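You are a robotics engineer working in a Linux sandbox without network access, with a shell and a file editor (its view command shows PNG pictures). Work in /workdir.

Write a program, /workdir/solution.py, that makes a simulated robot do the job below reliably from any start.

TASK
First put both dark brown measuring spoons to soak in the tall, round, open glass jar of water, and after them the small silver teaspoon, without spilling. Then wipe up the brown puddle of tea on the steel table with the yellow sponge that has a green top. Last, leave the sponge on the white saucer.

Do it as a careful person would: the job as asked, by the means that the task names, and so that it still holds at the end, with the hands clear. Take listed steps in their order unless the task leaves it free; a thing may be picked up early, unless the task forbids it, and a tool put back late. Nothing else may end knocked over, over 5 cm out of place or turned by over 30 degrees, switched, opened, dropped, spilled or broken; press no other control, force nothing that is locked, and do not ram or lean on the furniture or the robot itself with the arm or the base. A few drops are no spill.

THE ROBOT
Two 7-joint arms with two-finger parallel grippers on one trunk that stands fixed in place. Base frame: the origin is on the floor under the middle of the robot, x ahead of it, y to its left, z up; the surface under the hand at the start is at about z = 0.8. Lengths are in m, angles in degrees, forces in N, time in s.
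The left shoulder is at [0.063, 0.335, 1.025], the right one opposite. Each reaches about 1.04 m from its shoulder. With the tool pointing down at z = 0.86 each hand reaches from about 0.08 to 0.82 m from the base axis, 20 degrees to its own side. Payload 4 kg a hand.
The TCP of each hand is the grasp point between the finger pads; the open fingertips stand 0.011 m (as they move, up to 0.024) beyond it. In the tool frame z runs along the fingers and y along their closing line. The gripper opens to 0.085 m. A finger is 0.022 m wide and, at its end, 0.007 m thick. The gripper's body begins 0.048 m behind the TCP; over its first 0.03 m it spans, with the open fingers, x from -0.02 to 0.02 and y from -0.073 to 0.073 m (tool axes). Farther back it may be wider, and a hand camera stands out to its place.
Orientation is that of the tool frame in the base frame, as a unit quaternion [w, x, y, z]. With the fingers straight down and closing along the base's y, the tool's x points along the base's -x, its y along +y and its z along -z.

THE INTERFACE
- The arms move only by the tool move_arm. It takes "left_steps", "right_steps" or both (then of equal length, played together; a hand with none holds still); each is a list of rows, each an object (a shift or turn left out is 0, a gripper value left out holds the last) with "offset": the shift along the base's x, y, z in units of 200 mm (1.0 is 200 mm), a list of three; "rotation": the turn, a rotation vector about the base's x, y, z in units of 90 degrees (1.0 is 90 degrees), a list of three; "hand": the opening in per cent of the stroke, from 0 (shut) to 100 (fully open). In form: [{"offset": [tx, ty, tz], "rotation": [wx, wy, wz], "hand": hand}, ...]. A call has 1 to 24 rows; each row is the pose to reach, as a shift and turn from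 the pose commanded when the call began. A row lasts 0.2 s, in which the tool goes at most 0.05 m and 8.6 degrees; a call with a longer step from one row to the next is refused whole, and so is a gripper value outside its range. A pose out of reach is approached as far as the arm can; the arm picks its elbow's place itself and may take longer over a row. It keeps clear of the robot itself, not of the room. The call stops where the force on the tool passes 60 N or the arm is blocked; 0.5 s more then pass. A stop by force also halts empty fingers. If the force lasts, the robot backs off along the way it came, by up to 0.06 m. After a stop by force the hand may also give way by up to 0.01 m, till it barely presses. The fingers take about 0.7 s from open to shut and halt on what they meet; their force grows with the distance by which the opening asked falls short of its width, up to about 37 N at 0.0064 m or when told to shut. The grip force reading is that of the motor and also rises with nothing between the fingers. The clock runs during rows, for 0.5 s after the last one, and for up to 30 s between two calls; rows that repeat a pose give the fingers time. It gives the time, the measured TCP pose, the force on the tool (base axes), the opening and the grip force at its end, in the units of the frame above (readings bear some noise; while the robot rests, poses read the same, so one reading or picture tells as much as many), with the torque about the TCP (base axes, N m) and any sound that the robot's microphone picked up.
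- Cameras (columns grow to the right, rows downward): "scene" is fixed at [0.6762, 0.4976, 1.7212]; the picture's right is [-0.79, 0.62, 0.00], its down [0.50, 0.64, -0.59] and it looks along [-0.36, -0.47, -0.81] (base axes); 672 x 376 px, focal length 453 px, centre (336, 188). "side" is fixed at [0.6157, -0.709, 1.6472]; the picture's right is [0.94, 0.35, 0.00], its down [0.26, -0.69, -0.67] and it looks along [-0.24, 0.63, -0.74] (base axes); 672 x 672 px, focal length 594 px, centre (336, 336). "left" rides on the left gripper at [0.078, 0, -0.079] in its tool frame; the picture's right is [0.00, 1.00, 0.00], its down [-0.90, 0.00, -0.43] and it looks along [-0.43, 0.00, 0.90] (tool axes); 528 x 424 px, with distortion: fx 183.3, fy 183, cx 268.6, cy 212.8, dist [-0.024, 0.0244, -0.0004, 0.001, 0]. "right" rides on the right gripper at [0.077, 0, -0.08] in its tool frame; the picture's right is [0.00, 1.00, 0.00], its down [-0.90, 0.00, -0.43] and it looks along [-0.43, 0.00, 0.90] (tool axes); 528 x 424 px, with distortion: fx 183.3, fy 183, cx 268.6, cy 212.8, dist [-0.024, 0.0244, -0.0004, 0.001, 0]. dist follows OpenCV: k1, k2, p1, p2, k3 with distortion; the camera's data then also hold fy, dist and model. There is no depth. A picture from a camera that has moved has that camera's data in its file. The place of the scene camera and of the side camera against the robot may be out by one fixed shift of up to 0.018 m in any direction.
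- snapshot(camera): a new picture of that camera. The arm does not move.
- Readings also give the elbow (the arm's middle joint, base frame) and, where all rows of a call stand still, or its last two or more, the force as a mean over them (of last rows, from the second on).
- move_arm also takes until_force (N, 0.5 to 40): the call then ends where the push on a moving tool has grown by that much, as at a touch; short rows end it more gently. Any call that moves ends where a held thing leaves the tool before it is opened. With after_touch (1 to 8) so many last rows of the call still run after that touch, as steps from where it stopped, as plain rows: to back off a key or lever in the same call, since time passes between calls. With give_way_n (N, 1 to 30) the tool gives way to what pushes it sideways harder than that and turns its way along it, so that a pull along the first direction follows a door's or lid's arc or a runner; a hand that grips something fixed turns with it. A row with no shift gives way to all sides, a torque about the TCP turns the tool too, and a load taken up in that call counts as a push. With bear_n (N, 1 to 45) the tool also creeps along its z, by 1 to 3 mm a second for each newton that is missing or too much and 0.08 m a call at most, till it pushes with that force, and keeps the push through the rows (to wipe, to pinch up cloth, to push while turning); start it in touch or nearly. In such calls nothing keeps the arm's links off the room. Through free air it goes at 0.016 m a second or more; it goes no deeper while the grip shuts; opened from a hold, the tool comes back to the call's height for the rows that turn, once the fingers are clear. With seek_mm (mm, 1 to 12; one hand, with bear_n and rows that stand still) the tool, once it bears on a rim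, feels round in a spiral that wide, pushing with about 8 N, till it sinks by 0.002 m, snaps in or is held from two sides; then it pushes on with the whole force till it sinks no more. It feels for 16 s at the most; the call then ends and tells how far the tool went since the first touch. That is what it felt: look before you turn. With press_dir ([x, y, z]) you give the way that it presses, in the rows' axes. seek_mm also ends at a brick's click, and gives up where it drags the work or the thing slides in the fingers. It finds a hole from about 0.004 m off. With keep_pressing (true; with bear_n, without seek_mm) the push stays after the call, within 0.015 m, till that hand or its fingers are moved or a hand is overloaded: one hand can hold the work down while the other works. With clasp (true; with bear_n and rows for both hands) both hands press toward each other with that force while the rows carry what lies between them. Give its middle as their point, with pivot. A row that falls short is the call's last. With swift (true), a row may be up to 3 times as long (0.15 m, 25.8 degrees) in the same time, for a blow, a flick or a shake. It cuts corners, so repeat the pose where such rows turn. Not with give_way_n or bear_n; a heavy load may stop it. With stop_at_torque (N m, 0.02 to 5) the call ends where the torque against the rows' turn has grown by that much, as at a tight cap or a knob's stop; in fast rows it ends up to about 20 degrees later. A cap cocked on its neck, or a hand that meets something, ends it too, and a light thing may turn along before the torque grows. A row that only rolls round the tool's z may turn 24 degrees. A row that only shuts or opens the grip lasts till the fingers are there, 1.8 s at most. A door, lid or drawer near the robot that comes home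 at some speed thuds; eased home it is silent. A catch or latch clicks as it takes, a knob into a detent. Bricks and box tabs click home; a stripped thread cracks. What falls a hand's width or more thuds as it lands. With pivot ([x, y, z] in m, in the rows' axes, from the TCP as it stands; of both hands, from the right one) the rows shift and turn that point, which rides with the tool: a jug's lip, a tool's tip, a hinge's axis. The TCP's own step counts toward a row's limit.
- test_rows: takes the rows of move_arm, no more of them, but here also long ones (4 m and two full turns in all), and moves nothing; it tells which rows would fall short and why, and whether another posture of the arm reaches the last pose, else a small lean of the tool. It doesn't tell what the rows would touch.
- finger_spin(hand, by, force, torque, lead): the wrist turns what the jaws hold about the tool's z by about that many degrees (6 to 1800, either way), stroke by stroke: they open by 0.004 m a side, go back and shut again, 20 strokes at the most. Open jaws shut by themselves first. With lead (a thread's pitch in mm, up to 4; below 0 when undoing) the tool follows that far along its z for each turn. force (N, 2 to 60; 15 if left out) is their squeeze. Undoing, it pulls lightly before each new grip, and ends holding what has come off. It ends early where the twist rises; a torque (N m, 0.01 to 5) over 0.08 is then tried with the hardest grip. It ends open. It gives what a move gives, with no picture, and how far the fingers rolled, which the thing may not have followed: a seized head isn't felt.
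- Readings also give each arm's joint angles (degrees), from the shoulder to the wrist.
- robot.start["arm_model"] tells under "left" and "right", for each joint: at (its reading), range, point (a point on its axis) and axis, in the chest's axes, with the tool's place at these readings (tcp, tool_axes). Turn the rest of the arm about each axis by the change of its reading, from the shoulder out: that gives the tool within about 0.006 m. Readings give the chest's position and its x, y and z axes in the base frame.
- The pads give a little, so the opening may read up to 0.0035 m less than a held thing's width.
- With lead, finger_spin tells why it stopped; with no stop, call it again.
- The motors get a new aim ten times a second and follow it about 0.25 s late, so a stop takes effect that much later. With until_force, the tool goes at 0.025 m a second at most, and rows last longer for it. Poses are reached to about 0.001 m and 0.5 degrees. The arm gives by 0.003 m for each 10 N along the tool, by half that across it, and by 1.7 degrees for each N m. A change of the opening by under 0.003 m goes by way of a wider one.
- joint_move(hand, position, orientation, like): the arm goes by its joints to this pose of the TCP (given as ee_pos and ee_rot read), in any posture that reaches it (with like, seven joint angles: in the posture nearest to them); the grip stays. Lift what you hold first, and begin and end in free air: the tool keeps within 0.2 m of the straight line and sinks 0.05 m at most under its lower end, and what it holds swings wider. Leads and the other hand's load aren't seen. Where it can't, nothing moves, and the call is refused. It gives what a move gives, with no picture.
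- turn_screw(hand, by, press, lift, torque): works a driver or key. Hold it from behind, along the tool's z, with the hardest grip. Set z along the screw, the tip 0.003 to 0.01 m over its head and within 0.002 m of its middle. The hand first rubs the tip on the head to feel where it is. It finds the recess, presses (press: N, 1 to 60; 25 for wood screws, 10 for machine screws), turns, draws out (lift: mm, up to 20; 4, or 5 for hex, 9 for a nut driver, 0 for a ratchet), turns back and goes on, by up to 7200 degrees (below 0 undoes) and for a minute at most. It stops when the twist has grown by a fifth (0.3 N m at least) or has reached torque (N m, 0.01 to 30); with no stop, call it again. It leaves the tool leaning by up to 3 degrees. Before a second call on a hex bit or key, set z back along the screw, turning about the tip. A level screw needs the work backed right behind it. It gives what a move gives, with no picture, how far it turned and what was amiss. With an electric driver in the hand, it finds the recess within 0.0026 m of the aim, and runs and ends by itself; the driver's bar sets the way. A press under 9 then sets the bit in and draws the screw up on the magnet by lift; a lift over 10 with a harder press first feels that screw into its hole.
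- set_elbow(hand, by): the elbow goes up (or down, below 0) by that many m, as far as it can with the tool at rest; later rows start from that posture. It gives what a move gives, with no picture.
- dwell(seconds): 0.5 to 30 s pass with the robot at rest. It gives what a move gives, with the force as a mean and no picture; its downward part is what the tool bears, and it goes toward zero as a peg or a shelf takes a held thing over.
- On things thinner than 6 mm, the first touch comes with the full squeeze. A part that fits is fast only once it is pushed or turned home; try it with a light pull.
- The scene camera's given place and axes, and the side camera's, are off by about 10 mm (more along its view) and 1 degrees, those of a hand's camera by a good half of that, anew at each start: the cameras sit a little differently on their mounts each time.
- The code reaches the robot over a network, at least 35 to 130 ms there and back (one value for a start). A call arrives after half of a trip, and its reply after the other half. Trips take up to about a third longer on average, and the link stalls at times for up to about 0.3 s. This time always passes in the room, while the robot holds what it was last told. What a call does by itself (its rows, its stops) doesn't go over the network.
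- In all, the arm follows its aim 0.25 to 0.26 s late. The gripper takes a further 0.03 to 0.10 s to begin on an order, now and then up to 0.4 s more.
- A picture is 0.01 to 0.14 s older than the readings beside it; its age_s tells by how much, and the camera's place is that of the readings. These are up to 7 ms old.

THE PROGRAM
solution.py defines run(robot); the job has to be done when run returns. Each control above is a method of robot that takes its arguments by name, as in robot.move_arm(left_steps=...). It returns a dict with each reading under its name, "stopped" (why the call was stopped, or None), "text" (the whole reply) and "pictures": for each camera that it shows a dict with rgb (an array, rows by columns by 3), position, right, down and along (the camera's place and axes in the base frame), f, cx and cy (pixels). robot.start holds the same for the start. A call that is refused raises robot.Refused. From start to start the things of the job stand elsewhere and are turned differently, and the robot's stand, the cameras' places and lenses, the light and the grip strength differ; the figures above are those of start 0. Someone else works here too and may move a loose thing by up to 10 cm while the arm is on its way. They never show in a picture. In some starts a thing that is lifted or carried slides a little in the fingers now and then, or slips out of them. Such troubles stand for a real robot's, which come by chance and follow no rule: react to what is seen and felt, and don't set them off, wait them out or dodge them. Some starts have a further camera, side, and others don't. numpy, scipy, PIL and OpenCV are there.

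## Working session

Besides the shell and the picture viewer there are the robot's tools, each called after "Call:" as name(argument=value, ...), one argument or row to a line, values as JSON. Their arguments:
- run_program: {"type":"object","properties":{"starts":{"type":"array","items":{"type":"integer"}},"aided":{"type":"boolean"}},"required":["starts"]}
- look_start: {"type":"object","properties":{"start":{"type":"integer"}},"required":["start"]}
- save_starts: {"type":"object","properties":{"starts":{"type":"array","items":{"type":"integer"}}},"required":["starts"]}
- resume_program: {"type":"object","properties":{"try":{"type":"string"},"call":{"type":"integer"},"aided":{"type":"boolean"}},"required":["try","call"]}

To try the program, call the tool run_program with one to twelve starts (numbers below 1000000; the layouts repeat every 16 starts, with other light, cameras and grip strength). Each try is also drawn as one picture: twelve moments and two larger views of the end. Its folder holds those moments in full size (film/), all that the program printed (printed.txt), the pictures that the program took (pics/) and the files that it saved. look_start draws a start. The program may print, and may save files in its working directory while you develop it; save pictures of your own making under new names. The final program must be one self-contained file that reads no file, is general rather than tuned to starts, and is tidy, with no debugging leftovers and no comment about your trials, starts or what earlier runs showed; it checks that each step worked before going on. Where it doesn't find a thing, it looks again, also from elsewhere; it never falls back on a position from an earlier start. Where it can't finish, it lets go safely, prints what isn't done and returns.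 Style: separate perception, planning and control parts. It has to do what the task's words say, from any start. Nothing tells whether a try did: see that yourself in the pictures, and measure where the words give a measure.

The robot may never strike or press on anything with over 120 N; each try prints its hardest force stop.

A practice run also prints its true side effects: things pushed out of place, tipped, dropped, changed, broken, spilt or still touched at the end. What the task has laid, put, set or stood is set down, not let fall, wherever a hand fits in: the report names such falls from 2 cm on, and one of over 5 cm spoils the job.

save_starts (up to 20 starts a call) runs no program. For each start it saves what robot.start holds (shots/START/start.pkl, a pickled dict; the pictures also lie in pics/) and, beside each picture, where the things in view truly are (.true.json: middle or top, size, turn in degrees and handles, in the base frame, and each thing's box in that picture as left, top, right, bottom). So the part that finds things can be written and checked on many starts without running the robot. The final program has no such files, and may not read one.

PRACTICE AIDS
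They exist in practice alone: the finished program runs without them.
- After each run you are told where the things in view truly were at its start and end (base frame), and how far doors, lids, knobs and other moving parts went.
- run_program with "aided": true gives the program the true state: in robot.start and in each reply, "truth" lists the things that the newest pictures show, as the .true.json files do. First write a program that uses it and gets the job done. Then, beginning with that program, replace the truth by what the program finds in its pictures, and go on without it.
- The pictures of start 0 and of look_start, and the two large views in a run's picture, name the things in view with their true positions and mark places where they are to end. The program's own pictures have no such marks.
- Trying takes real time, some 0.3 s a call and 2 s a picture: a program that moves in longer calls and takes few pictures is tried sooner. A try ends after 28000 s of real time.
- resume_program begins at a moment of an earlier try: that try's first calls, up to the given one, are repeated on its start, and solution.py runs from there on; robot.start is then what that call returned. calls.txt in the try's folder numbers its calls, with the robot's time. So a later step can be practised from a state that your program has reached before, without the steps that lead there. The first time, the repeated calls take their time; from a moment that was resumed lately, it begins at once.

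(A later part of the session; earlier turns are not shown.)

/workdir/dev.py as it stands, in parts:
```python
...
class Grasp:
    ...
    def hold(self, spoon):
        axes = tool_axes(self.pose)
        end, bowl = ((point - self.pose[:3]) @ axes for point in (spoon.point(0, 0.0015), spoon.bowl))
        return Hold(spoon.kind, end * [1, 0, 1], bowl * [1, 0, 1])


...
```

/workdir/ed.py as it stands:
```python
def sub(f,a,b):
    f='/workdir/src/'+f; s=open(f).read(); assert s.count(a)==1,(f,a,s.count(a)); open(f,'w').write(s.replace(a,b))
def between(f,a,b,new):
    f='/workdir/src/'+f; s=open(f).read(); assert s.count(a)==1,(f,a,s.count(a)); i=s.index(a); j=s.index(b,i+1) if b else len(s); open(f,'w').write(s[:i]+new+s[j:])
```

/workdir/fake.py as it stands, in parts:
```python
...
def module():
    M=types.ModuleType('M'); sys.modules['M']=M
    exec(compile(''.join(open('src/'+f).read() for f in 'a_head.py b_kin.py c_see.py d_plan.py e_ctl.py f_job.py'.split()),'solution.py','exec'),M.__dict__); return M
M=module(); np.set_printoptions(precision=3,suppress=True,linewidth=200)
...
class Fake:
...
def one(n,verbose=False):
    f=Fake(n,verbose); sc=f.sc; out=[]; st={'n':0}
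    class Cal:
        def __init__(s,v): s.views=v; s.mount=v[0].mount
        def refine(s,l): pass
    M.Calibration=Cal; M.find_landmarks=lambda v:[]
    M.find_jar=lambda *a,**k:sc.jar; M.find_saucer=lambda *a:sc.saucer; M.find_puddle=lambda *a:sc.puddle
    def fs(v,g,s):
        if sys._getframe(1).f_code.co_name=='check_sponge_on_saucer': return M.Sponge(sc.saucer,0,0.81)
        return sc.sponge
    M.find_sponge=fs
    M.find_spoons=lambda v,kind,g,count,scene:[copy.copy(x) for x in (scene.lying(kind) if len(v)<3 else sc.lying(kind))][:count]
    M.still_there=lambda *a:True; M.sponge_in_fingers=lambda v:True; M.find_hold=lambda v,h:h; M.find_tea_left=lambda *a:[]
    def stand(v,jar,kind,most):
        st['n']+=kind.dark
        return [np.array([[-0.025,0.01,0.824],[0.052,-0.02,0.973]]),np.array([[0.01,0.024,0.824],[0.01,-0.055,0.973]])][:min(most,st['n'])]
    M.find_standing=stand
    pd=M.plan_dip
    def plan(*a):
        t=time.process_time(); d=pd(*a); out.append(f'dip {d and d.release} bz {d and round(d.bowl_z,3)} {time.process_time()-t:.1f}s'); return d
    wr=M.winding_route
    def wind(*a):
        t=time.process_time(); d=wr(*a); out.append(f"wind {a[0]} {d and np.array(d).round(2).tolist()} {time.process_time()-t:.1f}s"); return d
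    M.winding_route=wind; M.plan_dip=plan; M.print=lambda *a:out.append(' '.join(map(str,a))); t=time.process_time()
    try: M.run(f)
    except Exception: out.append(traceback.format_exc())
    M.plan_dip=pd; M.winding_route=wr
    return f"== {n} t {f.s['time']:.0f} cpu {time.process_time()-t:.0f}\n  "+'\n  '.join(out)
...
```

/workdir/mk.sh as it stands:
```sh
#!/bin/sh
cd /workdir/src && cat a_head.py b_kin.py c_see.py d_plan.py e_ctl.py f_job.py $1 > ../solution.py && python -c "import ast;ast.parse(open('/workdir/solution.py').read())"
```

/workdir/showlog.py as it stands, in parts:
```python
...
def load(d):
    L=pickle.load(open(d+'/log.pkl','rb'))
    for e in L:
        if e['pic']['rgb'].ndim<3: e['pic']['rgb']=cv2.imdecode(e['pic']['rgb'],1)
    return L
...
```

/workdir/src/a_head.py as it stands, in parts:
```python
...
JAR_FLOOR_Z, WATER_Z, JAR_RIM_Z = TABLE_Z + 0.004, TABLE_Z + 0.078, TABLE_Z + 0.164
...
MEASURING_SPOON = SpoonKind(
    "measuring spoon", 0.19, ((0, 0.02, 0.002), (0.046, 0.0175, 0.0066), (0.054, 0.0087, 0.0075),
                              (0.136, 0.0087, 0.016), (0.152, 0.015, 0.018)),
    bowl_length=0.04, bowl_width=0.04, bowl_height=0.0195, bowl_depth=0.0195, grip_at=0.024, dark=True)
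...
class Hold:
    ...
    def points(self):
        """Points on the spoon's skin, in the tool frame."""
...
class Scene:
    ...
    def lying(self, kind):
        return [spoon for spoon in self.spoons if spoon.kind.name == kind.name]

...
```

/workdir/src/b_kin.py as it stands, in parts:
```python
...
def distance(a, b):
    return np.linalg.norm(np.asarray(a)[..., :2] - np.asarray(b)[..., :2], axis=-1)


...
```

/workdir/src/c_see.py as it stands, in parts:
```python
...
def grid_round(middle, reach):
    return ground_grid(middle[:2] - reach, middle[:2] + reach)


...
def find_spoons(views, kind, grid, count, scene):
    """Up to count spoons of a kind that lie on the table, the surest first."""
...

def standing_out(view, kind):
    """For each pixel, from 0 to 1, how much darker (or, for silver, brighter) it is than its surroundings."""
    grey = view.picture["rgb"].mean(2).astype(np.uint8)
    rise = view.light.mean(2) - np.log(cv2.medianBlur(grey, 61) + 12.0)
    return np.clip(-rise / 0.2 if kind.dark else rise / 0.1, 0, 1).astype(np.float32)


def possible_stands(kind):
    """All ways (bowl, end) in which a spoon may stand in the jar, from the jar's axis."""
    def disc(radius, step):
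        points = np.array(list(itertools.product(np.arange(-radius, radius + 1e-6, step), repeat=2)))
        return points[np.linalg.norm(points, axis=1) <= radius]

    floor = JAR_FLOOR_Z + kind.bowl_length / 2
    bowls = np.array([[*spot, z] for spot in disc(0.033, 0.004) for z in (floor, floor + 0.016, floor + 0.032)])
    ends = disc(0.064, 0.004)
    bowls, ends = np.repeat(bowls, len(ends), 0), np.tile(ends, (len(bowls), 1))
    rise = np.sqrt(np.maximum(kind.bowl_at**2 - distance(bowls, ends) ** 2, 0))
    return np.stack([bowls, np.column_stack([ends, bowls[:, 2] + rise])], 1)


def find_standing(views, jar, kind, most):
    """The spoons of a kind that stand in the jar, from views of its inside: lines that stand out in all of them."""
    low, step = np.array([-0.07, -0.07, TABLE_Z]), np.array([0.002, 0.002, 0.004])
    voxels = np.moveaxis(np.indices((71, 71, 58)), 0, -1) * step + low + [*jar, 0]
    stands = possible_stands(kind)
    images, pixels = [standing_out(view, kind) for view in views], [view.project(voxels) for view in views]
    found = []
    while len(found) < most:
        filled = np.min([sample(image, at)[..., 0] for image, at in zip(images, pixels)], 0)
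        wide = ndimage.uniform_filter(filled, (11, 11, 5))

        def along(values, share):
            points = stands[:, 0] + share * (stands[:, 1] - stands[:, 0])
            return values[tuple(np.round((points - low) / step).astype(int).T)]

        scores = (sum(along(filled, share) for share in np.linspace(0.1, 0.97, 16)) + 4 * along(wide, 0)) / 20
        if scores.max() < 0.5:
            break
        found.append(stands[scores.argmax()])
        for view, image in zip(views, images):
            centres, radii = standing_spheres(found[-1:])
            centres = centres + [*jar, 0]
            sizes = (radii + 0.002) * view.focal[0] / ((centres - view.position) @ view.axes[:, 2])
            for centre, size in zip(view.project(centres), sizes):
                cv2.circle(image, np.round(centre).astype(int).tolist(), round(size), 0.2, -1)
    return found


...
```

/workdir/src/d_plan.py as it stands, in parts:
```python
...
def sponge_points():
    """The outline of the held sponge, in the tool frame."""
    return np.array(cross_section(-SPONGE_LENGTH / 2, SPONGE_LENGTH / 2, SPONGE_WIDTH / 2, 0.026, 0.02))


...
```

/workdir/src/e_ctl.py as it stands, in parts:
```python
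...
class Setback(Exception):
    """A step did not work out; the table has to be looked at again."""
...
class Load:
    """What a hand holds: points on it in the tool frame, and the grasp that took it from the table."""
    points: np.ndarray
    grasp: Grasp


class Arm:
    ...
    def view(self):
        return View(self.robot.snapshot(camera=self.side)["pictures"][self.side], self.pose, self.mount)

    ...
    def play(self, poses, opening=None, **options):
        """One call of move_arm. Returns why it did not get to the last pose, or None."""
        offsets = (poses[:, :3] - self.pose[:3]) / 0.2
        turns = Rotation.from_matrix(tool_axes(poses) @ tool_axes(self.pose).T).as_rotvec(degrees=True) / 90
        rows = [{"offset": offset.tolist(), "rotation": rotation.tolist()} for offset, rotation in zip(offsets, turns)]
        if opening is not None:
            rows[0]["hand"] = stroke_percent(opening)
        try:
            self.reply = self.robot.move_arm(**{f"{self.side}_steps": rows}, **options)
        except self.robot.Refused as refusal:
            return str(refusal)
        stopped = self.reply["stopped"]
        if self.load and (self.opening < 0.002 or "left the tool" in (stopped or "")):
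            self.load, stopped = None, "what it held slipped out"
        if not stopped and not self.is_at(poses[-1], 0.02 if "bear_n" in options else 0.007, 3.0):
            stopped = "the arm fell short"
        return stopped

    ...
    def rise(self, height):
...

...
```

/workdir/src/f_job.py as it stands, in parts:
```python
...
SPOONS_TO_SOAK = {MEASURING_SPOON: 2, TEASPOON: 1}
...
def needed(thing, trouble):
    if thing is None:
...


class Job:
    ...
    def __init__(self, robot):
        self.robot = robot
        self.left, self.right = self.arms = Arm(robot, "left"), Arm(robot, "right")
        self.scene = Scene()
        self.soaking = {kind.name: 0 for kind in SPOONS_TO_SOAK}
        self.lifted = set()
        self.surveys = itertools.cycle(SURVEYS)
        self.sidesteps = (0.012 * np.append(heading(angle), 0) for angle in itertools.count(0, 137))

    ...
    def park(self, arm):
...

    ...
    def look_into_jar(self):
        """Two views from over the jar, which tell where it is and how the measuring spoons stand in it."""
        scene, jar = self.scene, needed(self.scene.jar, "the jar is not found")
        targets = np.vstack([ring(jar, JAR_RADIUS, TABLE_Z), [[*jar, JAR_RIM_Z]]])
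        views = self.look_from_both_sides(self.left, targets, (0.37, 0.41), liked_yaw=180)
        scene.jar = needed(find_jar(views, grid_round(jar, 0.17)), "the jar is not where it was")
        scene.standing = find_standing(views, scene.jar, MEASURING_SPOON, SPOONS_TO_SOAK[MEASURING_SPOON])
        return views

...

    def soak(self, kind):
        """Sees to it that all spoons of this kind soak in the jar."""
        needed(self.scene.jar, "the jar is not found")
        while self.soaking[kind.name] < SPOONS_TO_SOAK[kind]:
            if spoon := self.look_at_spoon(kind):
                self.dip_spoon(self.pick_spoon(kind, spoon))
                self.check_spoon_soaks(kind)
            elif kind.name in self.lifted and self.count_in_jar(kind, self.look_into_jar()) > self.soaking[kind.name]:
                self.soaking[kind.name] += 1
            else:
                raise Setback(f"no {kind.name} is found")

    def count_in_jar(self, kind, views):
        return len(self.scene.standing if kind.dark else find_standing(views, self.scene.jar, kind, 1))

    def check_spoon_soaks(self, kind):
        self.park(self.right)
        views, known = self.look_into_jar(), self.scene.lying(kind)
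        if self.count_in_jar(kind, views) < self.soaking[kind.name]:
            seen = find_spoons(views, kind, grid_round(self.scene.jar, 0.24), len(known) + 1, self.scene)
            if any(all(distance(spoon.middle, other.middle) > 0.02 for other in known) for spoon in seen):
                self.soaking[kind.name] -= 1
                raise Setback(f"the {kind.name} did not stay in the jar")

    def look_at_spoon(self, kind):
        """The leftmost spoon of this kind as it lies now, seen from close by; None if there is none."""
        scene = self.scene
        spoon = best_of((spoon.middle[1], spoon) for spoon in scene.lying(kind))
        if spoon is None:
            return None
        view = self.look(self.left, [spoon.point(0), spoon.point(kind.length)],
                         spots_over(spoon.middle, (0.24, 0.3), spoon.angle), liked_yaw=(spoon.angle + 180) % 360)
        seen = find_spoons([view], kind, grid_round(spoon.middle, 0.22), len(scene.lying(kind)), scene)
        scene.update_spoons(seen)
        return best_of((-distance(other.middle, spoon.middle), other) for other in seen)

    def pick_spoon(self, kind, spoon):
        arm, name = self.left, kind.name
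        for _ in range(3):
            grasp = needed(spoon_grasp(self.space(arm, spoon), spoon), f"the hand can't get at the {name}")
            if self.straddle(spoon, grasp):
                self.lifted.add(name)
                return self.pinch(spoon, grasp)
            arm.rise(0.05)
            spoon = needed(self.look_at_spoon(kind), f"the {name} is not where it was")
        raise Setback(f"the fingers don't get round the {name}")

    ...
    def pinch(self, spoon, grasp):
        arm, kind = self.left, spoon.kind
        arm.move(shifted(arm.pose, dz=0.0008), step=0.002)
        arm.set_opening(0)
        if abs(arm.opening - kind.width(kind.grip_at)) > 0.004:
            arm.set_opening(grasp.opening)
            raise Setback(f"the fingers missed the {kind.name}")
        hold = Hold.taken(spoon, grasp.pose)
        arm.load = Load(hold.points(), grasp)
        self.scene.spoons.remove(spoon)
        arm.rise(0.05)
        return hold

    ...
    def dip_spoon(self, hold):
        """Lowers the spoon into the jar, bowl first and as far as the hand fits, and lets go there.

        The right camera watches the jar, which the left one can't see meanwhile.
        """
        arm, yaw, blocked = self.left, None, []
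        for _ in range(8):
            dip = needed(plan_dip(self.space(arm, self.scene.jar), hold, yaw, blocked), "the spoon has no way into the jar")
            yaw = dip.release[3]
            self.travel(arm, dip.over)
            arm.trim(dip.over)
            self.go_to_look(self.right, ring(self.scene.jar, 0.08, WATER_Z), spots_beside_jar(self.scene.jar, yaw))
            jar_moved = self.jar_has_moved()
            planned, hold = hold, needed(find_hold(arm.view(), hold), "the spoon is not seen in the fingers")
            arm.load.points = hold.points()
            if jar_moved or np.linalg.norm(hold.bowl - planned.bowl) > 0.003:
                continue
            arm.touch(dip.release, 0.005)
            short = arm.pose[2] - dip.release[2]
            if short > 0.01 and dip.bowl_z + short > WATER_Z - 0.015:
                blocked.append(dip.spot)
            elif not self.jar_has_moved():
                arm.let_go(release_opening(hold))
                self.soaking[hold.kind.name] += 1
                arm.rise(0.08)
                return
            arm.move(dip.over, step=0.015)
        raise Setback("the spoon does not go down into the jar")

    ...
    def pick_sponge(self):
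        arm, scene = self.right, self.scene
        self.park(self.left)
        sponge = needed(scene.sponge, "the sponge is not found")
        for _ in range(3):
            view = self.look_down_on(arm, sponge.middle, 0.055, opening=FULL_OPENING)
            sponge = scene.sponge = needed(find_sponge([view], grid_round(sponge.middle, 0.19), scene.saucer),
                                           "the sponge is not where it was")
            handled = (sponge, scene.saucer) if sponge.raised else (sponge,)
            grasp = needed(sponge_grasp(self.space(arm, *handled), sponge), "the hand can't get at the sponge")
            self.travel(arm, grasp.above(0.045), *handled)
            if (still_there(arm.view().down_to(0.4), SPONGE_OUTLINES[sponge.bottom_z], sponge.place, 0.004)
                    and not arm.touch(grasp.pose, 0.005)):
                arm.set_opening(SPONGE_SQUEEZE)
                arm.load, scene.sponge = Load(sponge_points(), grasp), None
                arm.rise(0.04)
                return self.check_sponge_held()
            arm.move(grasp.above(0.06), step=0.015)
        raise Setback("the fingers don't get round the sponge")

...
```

```bash
cd /workdir && cp -r src src_bak1 && python - <<'EOF'
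from ed import *
# --- control: remember where a load was last held
sub('e_ctl.py','''    """What a hand holds: points on it in the tool frame, and the grasp that took it from the table."""
    points: np.ndarray
    grasp: Grasp
''','''    """What a hand holds: points on it in the tool frame, the grasp that took it, and where the hand last had it."""
    points: np.ndarray
    grasp: Grasp
    last_pose: np.ndarray
''')
sub('e_ctl.py','''        if self.load and (self.opening < 0.002 or "left the tool" in (stopped or "")):
            self.load, stopped = None, "what it held slipped out"
''','''        if self.load:
            self.load.last_pose = self.pose
            if self.opening < 0.002 or "left the tool" in (stopped or ""):
                self.load, stopped = None, "what it held slipped out"
''')
sub('f_job.py','        self.lifted = set()\n','        self.last_load = {}\n')
between('f_job.py','    def soak(self, kind):','    def look_at_spoon','''    def soak(self, kind):
        """Sees to it that all spoons of this kind soak in the jar."""
        needed(self.scene.jar, "the jar is not found")
        while self.soaking[kind.name] < SPOONS_TO_SOAK[kind]:
            if len(self.scene.standing) < self.soaking[MEASURING_SPOON.name]:
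                self.look_into_jar()
            if spoon := self.look_at_spoon(kind):
                self.dip_spoon(self.pick_spoon(kind, spoon))
            elif not self.fell_into_jar(kind):
                raise Setback(f"no {kind.name} is found")
            self.soaking[kind.name] += 1
            self.check_spoon_soaks(kind)

    def fell_into_jar(self, kind):
        """For a spoon that is not found on the table. Silver doesn't show in the jar, so its last place has to tell."""
        if kind.name not in self.last_load:
            return False
        if kind.dark:
            self.look_into_jar()
            return len(self.scene.standing) > self.soaking[kind.name]
        pose = self.last_load[kind.name].last_pose
        return distance(pose, self.scene.jar) < 0.1 and pose[2] > JAR_RIM_Z - 0.03

    def check_spoon_soaks(self, kind):
        """The spoon has to be seen in the jar, or else nowhere round it."""
        self.park(self.right)
        views, known = self.look_into_jar(), self.scene.lying(kind)
        if kind.dark and len(self.scene.standing) >= self.soaking[kind.name]:
            return
        seen = find_spoons(views, kind, grid_round(self.scene.jar, 0.24), len(known) + 1, self.scene)
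        if any(all(distance(spoon.middle, other.middle) > 0.02 for other in known) for spoon in seen):
            self.soaking[kind.name] -= 1
            raise Setback(f"the {kind.name} did not stay in the jar")

''')
sub('f_job.py','                self.lifted.add(name)\n','')
sub('f_job.py','        arm.load = Load(hold.points(), grasp)\n','        arm.load = self.last_load[kind.name] = Load(hold.points(), grasp, arm.pose)\n')
sub('f_job.py','Load(sponge_points(), grasp), None','Load(sponge_points(), grasp, arm.pose), None')
sub('f_job.py','''                self.soaking[hold.kind.name] += 1
                arm.rise(0.08)
                return
''','''                return arm.rise(0.08)
''')
sub('f_job.py','find_standing(views, scene.jar, MEASURING_SPOON, SPOONS_TO_SOAK[MEASURING_SPOON])','find_standing(views, scene.jar, SPOONS_TO_SOAK[MEASURING_SPOON])')
between('c_see.py','def standing_out(','def possible_stands','''def darkness(view):
    """For each pixel, from 0 to 1, how much darker it is than its surroundings."""
    grey = view.picture["rgb"].mean(2).astype(np.uint8)
    return np.clip((np.log(cv2.medianBlur(grey, 61) + 12.0) - view.light.mean(2)) / 0.2, 0, 1).astype(np.float32)


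''')
sub('c_see.py','''def find_standing(views, jar, kind, most):
    """The spoons of a kind that stand in the jar, from views of its inside: lines that stand out in all of them."""''','''def find_standing(views, jar, most):
    """The measuring spoons that stand in the jar, from views of its inside: lines that are dark in all of them."""''')
sub('c_see.py','stands = possible_stands(kind)','stands = possible_stands(MEASURING_SPOON)')
sub('c_see.py','[standing_out(view, kind) for view in views]','[darkness(view) for view in views]')
s=open('fake.py').read()
s=s.replace("def stand(v,jar,kind,most):\n        st['n']+=kind.dark","def stand(v,jar,most):\n        st['n']+=1")
s=s.replace("for x in (scene.lying(kind) if len(v)<3 else sc.lying(kind))]","for x in (scene.lying(kind) if len(v)<3 else sc.lying(kind))]")
open('fake.py','w').write(s)
EOF
time python fake.py | grep -v -E "^  (dip|wind)"
```

```text
== 0 t 228 cpu 7
  The job is done.
== 1 t 224 cpu 10
  The job is done.
== 2 t 244 cpu 7
  The job is done.
== 3 t 236 cpu 7
  The job is done.
== 4 t 218 cpu 7
  The job is done.
== 5 t 236 cpu 7
  The job is done.
== 6 t 237 cpu 7
  The job is done.
== 7 t 234 cpu 7
  The job is done.
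== 8 t 234 cpu 7
  The job is done.
== 9 t 234 cpu 7
  The job is done.
== 10 t 220 cpu 8
  The job is done.
== 11 t 223 cpu 7
  The job is done.
== 12 t 220 cpu 7
  The job is done.
== 13 t 230 cpu 7
  The job is done.
== 14 t 227 cpu 7
  The job is done.
== 15 t 235 cpu 7
  The job is done.
real	1m1.612s
user	1m53.734s
sys	0m2.253s
```

```bash
cd /workdir && python - <<'EOF'
from ed import *
sub('f_job.py','''        while self.soaking[kind.name] < SPOONS_TO_SOAK[kind]:
            if len(self.scene.standing) < self.soaking[MEASURING_SPOON.name]:
                self.look_into_jar()
''','''        if kind.name in self.last_load:
            self.look_into_jar()
        while self.soaking[kind.name] < SPOONS_TO_SOAK[kind]:
''')
sub('f_job.py','''        if kind.dark:
            self.look_into_jar()
            return len''','''        if kind.dark:
            return len''')
EOF
python fake.py 0 5 | grep -v -E "^  (dip|wind)"; ./mk.sh x_spy.py; du -sh runs; df -h /workdir | tail -1
```

```text
== 0 t 228 cpu 7
  The job is done.
== 5 t 236 cpu 7
  The job is done.
551M	runs
/dev/vda        252G  2.2G   79G   3% /
```

Call:
run_program(
  starts=[0,1,2,3,5,6,8,9],
  aided=true,
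)

```text
start 0: the program ran to its end; ended at 321 s after 144 calls; force stops 0; side effects: none; picture: runs/013_start0/film.png
truly, at the start (base frame, m): measuring spoon middle [0.372, 0.199, 0.803], turned 0.0 degrees; glass storage jar middle [0.686, 0.18, 0.882], turned -151.0 degrees; measuring spoon middle [0.369, 0.128, 0.803], turned 0.0 degrees; teaspoon middle [0.321, 0.294, 0.807], turned 62.0 degrees; sponge middle [0.298, -0.138, 0.816]; saucer middle [0.382, -0.373, 0.81], turned -66.0 degrees
truly, at the end (base frame, m): measuring spoon middle [0.694, 0.177, 0.89], turned 142.0 degrees; glass storage jar middle [0.686, 0.18, 0.882], turned -151.0 degrees; measuring spoon middle [0.676, 0.178, 0.888], turned 56.0 degrees; teaspoon middle [0.682, 0.17, 0.866], turned 23.0 degrees; sponge middle [0.383, -0.374, 0.827]; saucer middle [0.382, -0.373, 0.81], turned -66.0 degrees; rock sugar tub middle [0.65, -0.56, 0.835], turned -87.0 degrees; soaking tub middle [0.407, 0.705, 0.847], turned -89.0 degrees; front handle of the second large storage box middle [0.825, 0.645, 1.095], turned to 0.0 degrees (shut 0.0, open 95.0); front handle of the first large storage box middle [0.825, 0.645, 1.04], turned to 0.0 degrees (shut 0.0, open 95.0)
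truly, parts that move: front handle of the herb box turns from 0 (shut) to 95 (open) degrees: 0 at the start, 0 to 0 on the way, 0 at the end; front handle of the second large storage box turns from 0 (shut) to 95 (open) degrees: 0 at the start, 0 to 0 on the way, 0 at the end; front handle of the first large storage box turns from 0 (shut) to 95 (open) degrees: 0 at the start, 0 to 0 on the way, 0 at the end
The job is done.
t 321.0

start 1: the program ran to its end; ended at 318 s after 137 calls; force stops 0; side effects: none; picture: runs/013_start1/film.png
truly, at the start (base frame, m): measuring spoon middle [0.373, 0.199, 0.803], turned 0.0 degrees; glass storage jar middle [0.502, -0.013, 0.882], turned 173.0 degrees; measuring spoon middle [0.37, 0.128, 0.803], turned 0.0 degrees; teaspoon middle [0.392, 0.393, 0.807], turned 129.0 degrees; sponge middle [0.513, 0.152, 0.816]; saucer middle [0.438, -0.464, 0.81], turned -74.0 degrees
truly, at the end (base frame, m): measuring spoon middle [0.503, -0.022, 0.886], turned 101.0 degrees; glass storage jar middle [0.502, -0.013, 0.882], turned 173.0 degrees; measuring spoon middle [0.47, -0.042, 0.918], turned 72.0 degrees; teaspoon middle [0.498, -0.028, 0.868], turned 18.0 degrees; sponge middle [0.44, -0.463, 0.827]; saucer middle [0.438, -0.464, 0.81], turned -74.0 degrees; rock sugar tub middle [0.65, -0.56, 0.835], turned -87.0 degrees; soaking tub middle [0.407, 0.705, 0.847], turned -89.0 degrees
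truly, parts that move: front handle of the herb box turns from 0 (shut) to 95 (open) degrees: 0 at the start, 0 to 0 on the way, 0 at the end; kettle switch turns from 0 (shut) to 14 (open) degrees: 0 at the start, 0 to 0 on the way, 0 at the end
The job is done.
t 317.9

start 2: the program ran to its end; ended at 336 s after 139 calls; force stops 0; side effects: none; picture: runs/013_start2/film.png
truly, at the start (base frame, m): measuring spoon middle [0.422, 0.199, 0.803], turned 0.0 degrees; glass storage jar middle [0.726, 0.331, 0.882], turned -95.0 degrees; measuring spoon middle [0.419, 0.128, 0.803], turned 0.0 degrees; teaspoon middle [0.416, 0.455, 0.807], turned -89.0 degrees; sponge middle [0.348, -0.073, 0.816]; saucer middle [0.375, -0.381, 0.81], turned -90.0 degrees
truly, at the end (base frame, m): measuring spoon middle [0.723, 0.305, 0.894], turned 159.0 degrees; glass storage jar middle [0.726, 0.331, 0.882], turned -95.0 degrees; measuring spoon middle [0.745, 0.322, 0.896], turned 127.0 degrees; teaspoon middle [0.737, 0.339, 0.868], turned 177.0 degrees; sponge middle [0.377, -0.382, 0.827]; saucer middle [0.375, -0.381, 0.81], turned -90.0 degrees; soaking tub middle [0.457, 0.705, 0.847], turned -89.0 degrees; rock sugar tub middle [0.7, -0.56, 0.835], turned -87.0 degrees
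truly, parts that move: front handle of the herb box turns from 0 (shut) to 95 (open) degrees: 0 at the start, 0 to 0 on the way, 0 at the end; front handle of the second large storage box turns from 0 (shut) to 95 (open) degrees: 0 at the start, 0 to 0 on the way, 0 at the end; front handle of the first large storage box turns from 0 (shut) to 95 (open) degrees: 0 at the start, 0 to 0 on the way, 0 at the end
The job is done.
t 335.6

start 3: the program ran to its end; ended at 318 s after 137 calls; force stops 0; side effects: none; picture: runs/013_start3/film.png
truly, at the start (base frame, m): measuring spoon middle [0.422, 0.149, 0.803], turned 0.0 degrees; glass storage jar middle [0.695, 0.229, 0.882], turned 52.0 degrees; measuring spoon middle [0.419, 0.078, 0.803], turned 0.0 degrees; teaspoon middle [0.461, 0.465, 0.807], turned -108.0 degrees; sponge middle [0.466, -0.032, 0.816]; saucer middle [0.444, -0.228, 0.81], turned 109.0 degrees
truly, at the end (base frame, m): measuring spoon middle [0.714, 0.236, 0.895], turned 170.0 degrees; glass storage jar middle [0.698, 0.23, 0.882], turned 53.0 degrees; measuring spoon middle [0.718, 0.223, 0.933], turned -146.0 degrees; teaspoon middle [0.677, 0.221, 0.871], turned -10.0 degrees; sponge middle [0.444, -0.227, 0.827]; saucer middle [0.444, -0.228, 0.81], turned 109.0 degrees; soaking tub middle [0.457, 0.655, 0.847], turned -89.0 degrees; rock sugar tub middle [0.7, -0.61, 0.835], turned -87.0 degrees
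truly, parts that move: front handle of the herb box turns from 0 (shut) to 95 (open) degrees: 0 at the start, 0 to 0 on the way, 0 at the end; front handle of the second large storage box turns from 0 (shut) to 95 (open) degrees: 0 at the start, 0 to 0 on the way, 0 at the end
The job is done.
t 317.6

start 5: the program ran to its end; ended at 332 s after 141 calls; force stops 0; side effects: none; picture: runs/013_start5/film.png
truly, at the start (base frame, m): measuring spoon middle [0.423, 0.149, 0.803], turned 0.0 degrees; glass storage jar middle [0.539, 0.283, 0.882], turned -155.0 degrees; measuring spoon middle [0.42, 0.078, 0.803], turned 0.0 degrees; teaspoon middle [0.376, 0.276, 0.807], turned -172.0 degrees; sponge middle [0.417, -0.056, 0.816]; saucer middle [0.418, -0.415, 0.81], turned 133.0 degrees
truly, at the end (base frame, m): measuring spoon middle [0.551, 0.276, 0.887], turned 117.0 degrees; glass storage jar middle [0.539, 0.283, 0.882], turned -155.0 degrees; measuring spoon middle [0.534, 0.255, 0.892], turned 123.0 degrees; teaspoon middle [0.544, 0.267, 0.868], turned 41.0 degrees; sponge middle [0.417, -0.415, 0.827]; saucer middle [0.418, -0.415, 0.81], turned 133.0 degrees; soaking tub middle [0.457, 0.655, 0.847], turned -89.0 degrees
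truly, parts that move: front handle of the herb box turns from 0 (shut) to 95 (open) degrees: 0 at the start, 0 to 0 on the way, 0 at the end; front handle of the second large storage box turns from 0 (shut) to 95 (open) degrees: 0 at the start, 0 to 0 on the way, 0 at the end; front handle of the first large storage box turns from 0 (shut) to 95 (open) degrees: 0 at the start, 0 to 0 on the way, 0 at the end
The job is done.
t 331.9

start 6: the program ran to its end; ended at 326 s after 144 calls; force stops 0; side effects: none; picture: runs/013_start6/film.png
truly, at the start (base frame, m): measuring spoon middle [0.373, 0.199, 0.803], turned 0.0 degrees; glass storage jar middle [0.619, 0.288, 0.882], turned 142.0 degrees; measuring spoon middle [0.37, 0.128, 0.803], turned 0.0 degrees; teaspoon middle [0.302, 0.382, 0.807], turned -36.0 degrees; sponge middle [0.282, -0.172, 0.816]; saucer middle [0.314, -0.344, 0.81], turned 3.0 degrees
truly, at the end (base frame, m): measuring spoon middle [0.629, 0.284, 0.886], turned 150.0 degrees; glass storage jar middle [0.619, 0.288, 0.882], turned 142.0 degrees; measuring spoon middle [0.613, 0.283, 0.895], turned -55.0 degrees; teaspoon middle [0.62, 0.297, 0.872], turned 31.0 degrees; sponge middle [0.316, -0.346, 0.827]; saucer middle [0.314, -0.344, 0.81], turned 3.0 degrees; rock sugar tub middle [0.65, -0.56, 0.835], turned -87.0 degrees; soaking tub middle [0.407, 0.705, 0.847], turned -89.0 degrees; front handle of the second large storage box middle [0.826, 0.645, 1.095], turned to 0.0 degrees (shut 0.0, open 95.0); front handle of the first large storage box middle [0.826, 0.645, 1.04], turned to 0.0 degrees (shut 0.0, open 95.0)
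truly, parts that move: front handle of the herb box turns from 0 (shut) to 95 (open) degrees: 0 at the start, 0 to 0 on the way, 0 at the end; front handle of the second large storage box turns from 0 (shut) to 95 (open) degrees: 0 at the start, 0 to 0 on the way, 0 at the end; front handle of the first large storage box turns from 0 (shut) to 95 (open) degrees: 0 at the start, 0 to 0 on the way, 0 at the end
The job is done.
t 325.9

start 8: the program ran to its end; ended at 319 s after 138 calls; force stops 0; side effects: none; picture: runs/013_start8/film.png
truly, at the start (base frame, m): measuring spoon middle [0.423, 0.199, 0.803], turned 0.0 degrees; glass storage jar middle [0.742, 0.368, 0.882], turned -103.0 degrees; measuring spoon middle [0.42, 0.128, 0.803], turned 0.0 degrees; teaspoon middle [0.361, 0.323, 0.807], turned 35.0 degrees; sponge middle [0.459, 0.033, 0.816]; saucer middle [0.488, -0.26, 0.81], turned 178.0 degrees
truly, at the end (base frame, m): measuring spoon middle [0.738, 0.356, 0.893], turned 138.0 degrees; glass storage jar middle [0.742, 0.368, 0.882], turned -103.0 degrees; measuring spoon middle [0.729, 0.363, 0.887], turned 68.0 degrees; teaspoon middle [0.755, 0.359, 0.867], turned 74.0 degrees; sponge middle [0.488, -0.259, 0.827]; saucer middle [0.488, -0.26, 0.81], turned 178.0 degrees; soaking tub middle [0.457, 0.705, 0.847], turned -89.0 degrees; rock sugar tub middle [0.7, -0.56, 0.835], turned -87.0 degrees
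truly, parts that move: front handle of the herb box turns from 0 (shut) to 95 (open) degrees: 0 at the start, 0 to 0 on the way, 0 at the end; front handle of the second large storage box turns from 0 (shut) to 95 (open) degrees: 0 at the start, 0 to 0 on the way, 0 at the end; front handle of the first large storage box turns from 0 (shut) to 95 (open) degrees: 0 at the start, 0 to 0 on the way, 0 at the end
The job is done.
t 319.2

start 9: the program ran to its end; ended at 318 s after 139 calls; force stops 0; side effects: none; picture: runs/013_start9/film.png
truly, at the start (base frame, m): measuring spoon middle [0.423, 0.249, 0.803], turned 0.0 degrees; glass storage jar middle [0.651, 0.35, 0.882], turned 20.0 degrees; measuring spoon middle [0.42, 0.178, 0.803], turned 0.0 degrees; teaspoon middle [0.371, 0.377, 0.807], turned 141.0 degrees; sponge middle [0.416, 0.035, 0.816]; saucer middle [0.641, -0.293, 0.81], turned 93.0 degrees
truly, at the end (base frame, m): measuring spoon middle [0.663, 0.35, 0.886], turned 157.0 degrees; glass storage jar middle [0.651, 0.35, 0.882], turned 20.0 degrees; measuring spoon middle [0.667, 0.318, 0.895], turned 165.0 degrees; teaspoon middle [0.679, 0.357, 0.872], turned 130.0 degrees; sponge middle [0.641, -0.294, 0.827]; saucer middle [0.641, -0.293, 0.81], turned 93.0 degrees; rock sugar tub middle [0.7, -0.51, 0.835], turned -87.0 degrees; soaking tub middle [0.457, 0.755, 0.847], turned -89.0 degrees
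truly, parts that move: front handle of the herb box turns from 0 (shut) to 95 (open) degrees: 0 at the start, 0 to 0 on the way, 0 at the end; front handle of the second large storage box turns from 0 (shut) to 95 (open) degrees: 0 at the start, 0 to 0 on the way, 0 at the end; front handle of the first large storage box turns from 0 (shut) to 95 (open) degrees: 0 at the start, 0 to 0 on the way, 0 at the end
The job is done.
t 318.3
```

```bash
cd /workdir; for s in 1 3; do echo == $s; grep -n -E "dip_spoon|plan_dip|find_hold|find_standing|look_into|SETB|pic " runs/013_start$s/dbg.txt | grep -v -E "sweep| r +[0-9]" | cut -c1-260 | head -60; done
```

```text
== 1
34:  pic 11 left look_at_spoon
42:  pic 12 left straddle
48:    plan_dip Dip(release=array([ 0.4983, -0.0218, 0.9801, 280. , 75.8774, 0. ]), spot=array([-0.0093, 0.0238]), bowl_z=np.float64(0.8377449533915122)) (0.6s)
49:    78.0 dip_spoon      l 14   p[0.3602, 0.1337, 1.1085] q[23, 16, 6, 81, -18, 99, -47] F[0.4, 0.3, 0.5] w0.0197 g43.0  
50:    81.4 dip_spoon      l 14   p[0.4978, -0.0221, 1.1775] q[16, 18, 10, 106, -89, 70, -59] F[-0.9, 0.8, -0.6] w0.0197 g43.5  
52:  pic 13 right jar_has_moved
55:  pic 14 left dip_spoon
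57:    find_hold hold bowl[0.1389 0.0001 0.0085] end[-0.0316  0.0001  0.0197] ang 93.8 (1.6s)
58:    plan_dip Dip(release=array([ 0.5019, -0.0141, 0.9789, 280. , 73.7689, 0. ]), spot=array([-0.0052, 0.0295]), bowl_z=np.float64(0.8431443483080769)) (0.7s)
59:    87.6 dip_spoon      l  3   p[0.502, -0.014, 1.1697] q[15, 18, 10, 105, -86, 70, -61] F[-0.1, -0.3, 0.0] w0.0197 g42.3  
61:  pic 15 right jar_has_moved
64:  pic 16 left dip_spoon
66:    find_hold hold bowl[0.1389 0.0001 0.0085] end[-0.0316  0.      0.0197] ang 93.8 (1.8s)
67:    94.9 dip_spoon      l 15 U p[0.5021, -0.0141, 1.1063] q[14, 23, 9, 110, -91, 70, -49] F[0.1, -0.1, -0.1] w0.0197 g42.6  
68:    98.5 dip_spoon      l 15 U p[0.5016, -0.0139, 1.0421] q[13, 31, 8, 115, -97, 71, -36] F[-0.8, 0.2, 0.3] w0.0197 g42.5  
69:   102.2 dip_spoon      l 15 U p[0.5015, -0.0143, 0.9794] q[12, 39, 7, 117, -100, 73, -26] F[0.6, 0.3, -0.6] w0.0197 g42.3  
70:  pic 17 right jar_has_moved
73:   103.4 dip_spoon      l  1   p[0.5015, -0.0143, 0.9792] q[12, 39, 7, 117, -100, 73, -26] F[0.2, 0.2, 0.0] w0.0283 g0.0  
74:   105.6 dip_spoon      l  8   p[0.5018, -0.0141, 1.0596] q[14, 29, 9, 114, -95, 71, -40] F[-0.7, -0.4, -0.5] w0.0283 g0.1  
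77:  pic 18 left look_from_both_sides
80:  pic 19 left look_from_both_sides
84:    find_standing [[[-0.005 0.031 0.84 ] [ 0.008 -0.044 0.992]]] (2.5s)
86:  pic 20 left look_at_spoon
94:  pic 21 left straddle
100:    plan_dip Dip(release=array([ 0.4776, -0.0231, 0.9878, 250. , 87.8774, 0. ]), spot=array([-0.0239, -0.0073]), bowl_z=np.float64(0.8417604897994309)) (0.7s)
101:   137.1 dip_spoon      l 17   p[0.3847, 0.055, 1.1298] q[51, 15, 15, 74, -4, 92, -82] F[-1.2, -0.3, -0.6] w0.0198 g42.8  
102:   141.1 dip_spoon      l 17   p[0.479, -0.0222, 1.1807] q[11, 38, 7, 84, -84, 104, -57] F[-0.4, 0.1, -0.1] w0.0198 g43.3  
103:   142.3 dip_spoon      l  3   p[0.4766, -0.0237, 1.1818] q[11, 38, 7, 84, -84, 104, -57] F[0.7, 0.4, 0.4] w0.0198 g42.6  
105:  pic 22 right jar_has_moved
108:  pic 23 left dip_spoon
110:    find_hold hold bowl[0.1419 0.0002 0.0065] end[-0.0285 -0.0001  0.0194] ang 94.3 (1.6s)
111:    plan_dip Dip(release=array([ 0.4774, -0.0232, 0.9869, 250. , 86.3444, 0. ]), spot=array([-0.0239, -0.0073]), bowl_z=np.float64(0.8448789960074117)) (0.8s)
112:   148.6 dip_spoon      l  3   p[0.4777, -0.0231, 1.1767] q[11, 38, 8, 84, -83, 103, -57] F[0.0, 0.7, 0.3] w0.0198 g43.1  
113:  pic 24 right jar_has_moved
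116:  pic 25 left dip_spoon
118:    find_hold hold bowl[0.1419 0.0002 0.0067] end[-0.0285 -0.0001  0.0188] ang 94.1 (1.4s)
119:   154.0 dip_spoon      l 15 U p[0.477, -0.024, 1.1132] q[11, 43, 7, 88, -82, 102, -48] F[0.4, 0.6, -0.1] w0.0198 g43.4  
120:   157.6 dip_spoon      l 15 U p[0.478, -0.0222, 1.0505] q[11, 48, 8, 89, -81, 101, -40] F[0.4, -0.4, -0.9] w0.0191 g43.1  
121:   161.2 dip_spoon      l 15 U p[0.477, -0.0239, 0.9871] q[11, 55, 7, 90, -80, 99, -33] F[0.2, 0.0, -0.7] w0.0191 g43.3  
122:  pic 26 right jar_has_moved
125:   162.4 dip_spoon      l  1   p[0.4772, -0.0238, 0.987] q[11, 55, 7, 90, -80, 99, -33] F[-0.1, 0.4, 0.3] w0.0289 g0.0  
126:   164.7 dip_spoon      l  8   p[0.4775, -0.0234, 1.067] q[11, 47, 8, 89, -81, 101, -42] F[0.6, 0.0, 0.0] w0.0289 g0.1  
129:  pic 27 left look_from_both_sides
132:  pic 28 left look_from_both_sides
136:    find_standing [[[-0.005 0.031 0.84 ] [ 0.008 -0.044 0.992]], [[-0.021 -0.009 0.856 ] [-0.024 -0.024 1.0253]]] (2.3s)
139:  pic 29 left look_at_spoon
147:  pic 30 left straddle
153:    plan_dip Dip(release=array([ 0.5266, -0.006 , 0.9868, 280. , 72.9357, 0. ]), spot=array([0.0238, 0.0093]), bowl_z=np.float64(0.9236334727609595)) (1.2s)
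154:   199.8 dip_spoon      l 14   p[0.4549, 0.2151, 1.0603] q[37, 2, 44, 112, -37, 57, -97] F[0.1, 0.7, -1.5] w0.0077 g43.0  
155:   203.3 dip_spoon      l 14   p[0.5261, -0.0062, 1.0976] q[29, 29, 33, 108, -95, 82, -50] F[0.2, 1.4, -0.5] w0.0077 g42.8  
157:  pic 31 right jar_has_moved
160:  pic 32 left dip_spoon
162:    find_hold hold bowl[0.0609 0.0003 0.0182] end[-0.0562  0.0006  0.0212] ang 91.5 (1.7s)
163:   211.3 dip_spoon      l 14 U p[0.5264, -0.0051, 1.0426] q[28, 35, 32, 111, -99, 84, -41] F[0.1, 0.6, -1.7] w0.0077 g42.6  
164:   214.7 dip_spoon      l 14 U p[0.5265, -0.0067, 0.9873] q[26, 42, 30, 112, -101, 85, -34] F[-0.1, 0.7, 0.1] w0.0077 g43.0  
165:  pic 33 right jar_has_moved
168:   215.9 dip_spoon      l  1   p[0.5265, -0.0066, 0.9873] q[26, 42, 30, 112, -101, 85, -34] F[-0.4, -0.2, 0.4] w0.0169 g0.0  
169:   218.1 dip_spoon      l  8   p[0.5269, -0.0061, 1.0676] q[28, 32, 32, 109, -96, 82, -46] F[0.3, -0.3, -0.5] w0.0169 g0.0  
173:  pic 34 left look_from_both_sides
176:  pic 35 left look_from_both_sides
== 3
35:  pic 11 left look_at_spoon
44:  pic 12 left straddle
50:    plan_dip Dip(release=array([ 0.6923, 0.2205, 0.9801, 290. , 75.8774, 0. ]), spot=array([-0.0132, 0.0218]), bowl_z=np.float64(0.8377449533915122)) (0.6s)
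51:    81.6 dip_spoon      l 20   p[0.5051, 0.181, 1.1291] q[17, 22, -3, 64, 1, 94, -78] F[-0.7, -0.1, -0.6] w0.0197 g20.0  
52:    86.2 dip_spoon      l 20   p[0.6915, 0.2211, 1.1778] q[-25, 39, -12, 71, -70, 78, -74] F[0.0, -0.5, -0.8] w0.0197 g19.8  
54:  pic 13 right jar_has_moved
57:  pic 14 left dip_spoon
59:    find_hold hold bowl[ 0.1445 -0.0013  0.0078] end[-0.026  -0.0001  0.0197] ang 94.0 (1.5s)
60:    plan_dip Dip(release=array([ 0.7028, 0.2246, 0.9788, 290. , 73.9852, 0. ]), spot=array([-0.0039, 0.0252]), bowl_z=np.float64(0.8378343438493869)) (0.6s)
61:    93.1 dip_spoon      l  3   p[0.7028, 0.2234, 1.1757] q[-24, 40, -12, 67, -69, 79, -76] F[1.3, 0.4, -0.9] w0.0197 g19.5  
62:  pic 15 right jar_has_moved
65:  pic 16 left dip_spoon
67:    find_hold hold bowl[ 0.1446 -0.0012  0.0077] end[-0.0259 -0.0001  0.0196] ang 94.0 (1.5s)
68:    98.7 dip_spoon      l 16 U p[0.7032, 0.2246, 1.1099] q[-24, 44, -12, 73, -70, 76, -67] F[-0.2, 0.0, -0.1] w0.0197 g19.5  
69:   102.4 dip_spoon      l 16 U p[0.7023, 0.2239, 1.0442] q[-25, 48, -13, 77, -70, 73, -58] F[0.0, 0.0, 0.0] w0.0197 g20.0  
70:   106.2 dip_spoon      l 16 U p[0.7033, 0.2241, 0.9787] q[-25, 54, -13, 79, -72, 71, -51] F[-0.9, 0.0, 0.6] w0.0197 g19.8  
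71:  pic 17 right jar_has_moved
74:   107.3 dip_spoon      l  1   p[0.7032, 0.2241, 0.9789] q[-25, 54, -13, 80, -72, 70, -50] F[0.2, 0.2, 0.2] w0.0292 g0.1  
75:   109.5 dip_spoon      l  8   p[0.7023, 0.2247, 1.0594] q[-25, 47, -13, 77, -71, 73, -60] F[-1.2, -0.7, 0.2] w0.0292 g0.1  
79:  pic 18 left look_from_both_sides
82:  pic 19 left look_from_both_sides
86:    find_standing [[[-0.005 0.031 0.824 ] [ 0.012 -0.036 0.9793]]] (2.6s)
88:  pic 20 left look_at_spoon
96:  pic 21 left straddle
102:    plan_dip Dip(release=array([ 0.6721, 0.2223, 0.9878, 320. , 87.8774, 0. ]), spot=array([-0.0243, -0.0057]), bowl_z=np.float64(0.8417608732382376)) (0.7s)
103:   144.8 dip_spoon      l 19   p[0.5191, 0.1542, 1.13] q[23, 25, 4, 58, -2, 97, -76] F[-0.9, -0.8, -0.1] w0.02 g20.1  
104:   149.2 dip_spoon      l 19   p[0.672, 0.2223, 1.181] q[-20, 23, -9, 112, -116, 60, -38] F[-0.7, 1.3, 0.0] w0.02 g19.7  
106:  pic 22 right jar_has_moved
109:  pic 23 left dip_spoon
111:    find_hold hold bowl[0.145  0.0001 0.012 ] end[-0.0258  0.      0.0191] ang 92.4 (1.6s)
112:    plan_dip Dip(release=array([ 0.672 , 0.2223, 0.9857, 320. , 84.4071, 0. ]), spot=array([-0.0243, -0.0057]), bowl_z=np.float64(0.8402843095035708)) (0.7s)
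113:   156.4 dip_spoon      l  3   p[0.672, 0.222, 1.1811] q[-20, 21, -8, 110, -111, 56, -44] F[-0.8, -0.1, -0.6] w0.02 g19.3  
114:  pic 24 right jar_has_moved
117:  pic 25 left dip_spoon
119:    find_hold hold bowl[0.1451 0.0001 0.0114] end[-0.0256  0.      0.0192] ang 92.6 (1.6s)
120:   162.1 dip_spoon      l 16 U p[0.6719, 0.2224, 1.1155] q[-19, 28, -8, 115, -117, 61, -31] F[0.8, 0.2, -0.3] w0.02 g19.5  
121:   165.8 dip_spoon      l 16 U p[0.6721, 0.2225, 1.0506] q[-19, 37, -7, 117, -120, 66, -20] F[-0.1, -0.1, -0.3] w0.02 g19.6  
122:   169.6 dip_spoon      l 16 U p[0.6719, 0.2215, 0.9857] q[-18, 46, -6, 119, -124, 71, -10] F[0.0, 0.1, 0.0] w0.02 g19.3  
123:  pic 26 right jar_has_moved
126:   170.8 dip_spoon      l  1   p[0.6719, 0.2215, 0.9855] q[-18, 46, -6, 119, -124, 71, -10] F[0.2, 0.5, 0.5] w0.0293 g0.0  
127:   173.0 dip_spoon      l  8   p[0.6723, 0.2228, 1.0666] q[-19, 34, -7, 117, -120, 65, -22] F[0.3, 0.8, -0.5] w0.0293 g0.0  
131:  pic 27 left look_from_both_sides
134:  pic 28 left look_from_both_sides
138:    find_standing [[[-0.005 0.027 0.84 ] [ 0.008 -0.012 1.005]], [[-0.025 -0.017 0.824 ] [ 0. -0.016 0.9921]]] (3.0s)
141:  pic 29 left look_at_spoon
150:  pic 30 left straddle
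156:    plan_dip Dip(release=array([ 0.6576, 0.2411, 0.9809, 320. , 84.9357, 0. ]), spot=array([-0.0288, 0.0046]), bowl_z=np.float64(0.9186631451208557)) (1.1s)
157:   214.9 dip_spoon      l 20   p[0.5398, 0.3868, 1.079] q[-11, 24, -7, 70, 3, 86, 40] F[0.2, 0.2, 0.3] w0.0078 g20.3  
158:   219.5 dip_spoon      l 20   p[0.5682, 0.3519, 1.0795] q[8, 28, 20, 65, -9, 89, -85] F[0.4, -0.1, 0.9] w0.0078 g19.8  
159:   224.1 dip_spoon      l 20   p[0.6576, 0.2419, 1.0984] q[-15, 30, 3, 117, -116, 70, -30] F[0.0, 0.4, -0.5] w0.007 g20.2  
161:  pic 31 right jar_has_moved
164:  pic 32 left dip_spoon
166:    find_hold hold bowl[0.061  0.0008 0.0178] end[-0.0562  0.0005  0.0208] ang 91.5 (1.4s)
167:   232.5 dip_spoon      l 14 U p[0.6576, 0.2409, 1.0394] q[-15, 38, 2, 120, -120, 74, -20] F[-0.4, 0.0, -0.5] w0.007 g19.6  
168:   235.9 dip_spoon      l 14 U p[0.6577, 0.2413, 0.98] q[-15, 47, 2, 120, -122, 79, -12] F[-0.7, -0.1, 0.5] w0.007 g20.2  
169:  pic 33 right jar_has_moved
174:   237.2 dip_spoon      l  1   p[0.6577, 0.2413, 0.9805] q[-15, 46, 2, 120, -122, 79, -12] F[0.2, -0.2, 0.3] w0.0175 g0.0  
175:   239.3 dip_spoon      l  8   p[0.6579, 0.2415, 1.0612] q[-15, 35, 2, 119, -118, 72, -24] F[0.4, 0.9, -0.7] w0.0175 g0.1  
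179:  pic 34 left look_from_both_sides
182:  pic 35 left look_from_both_sides
```

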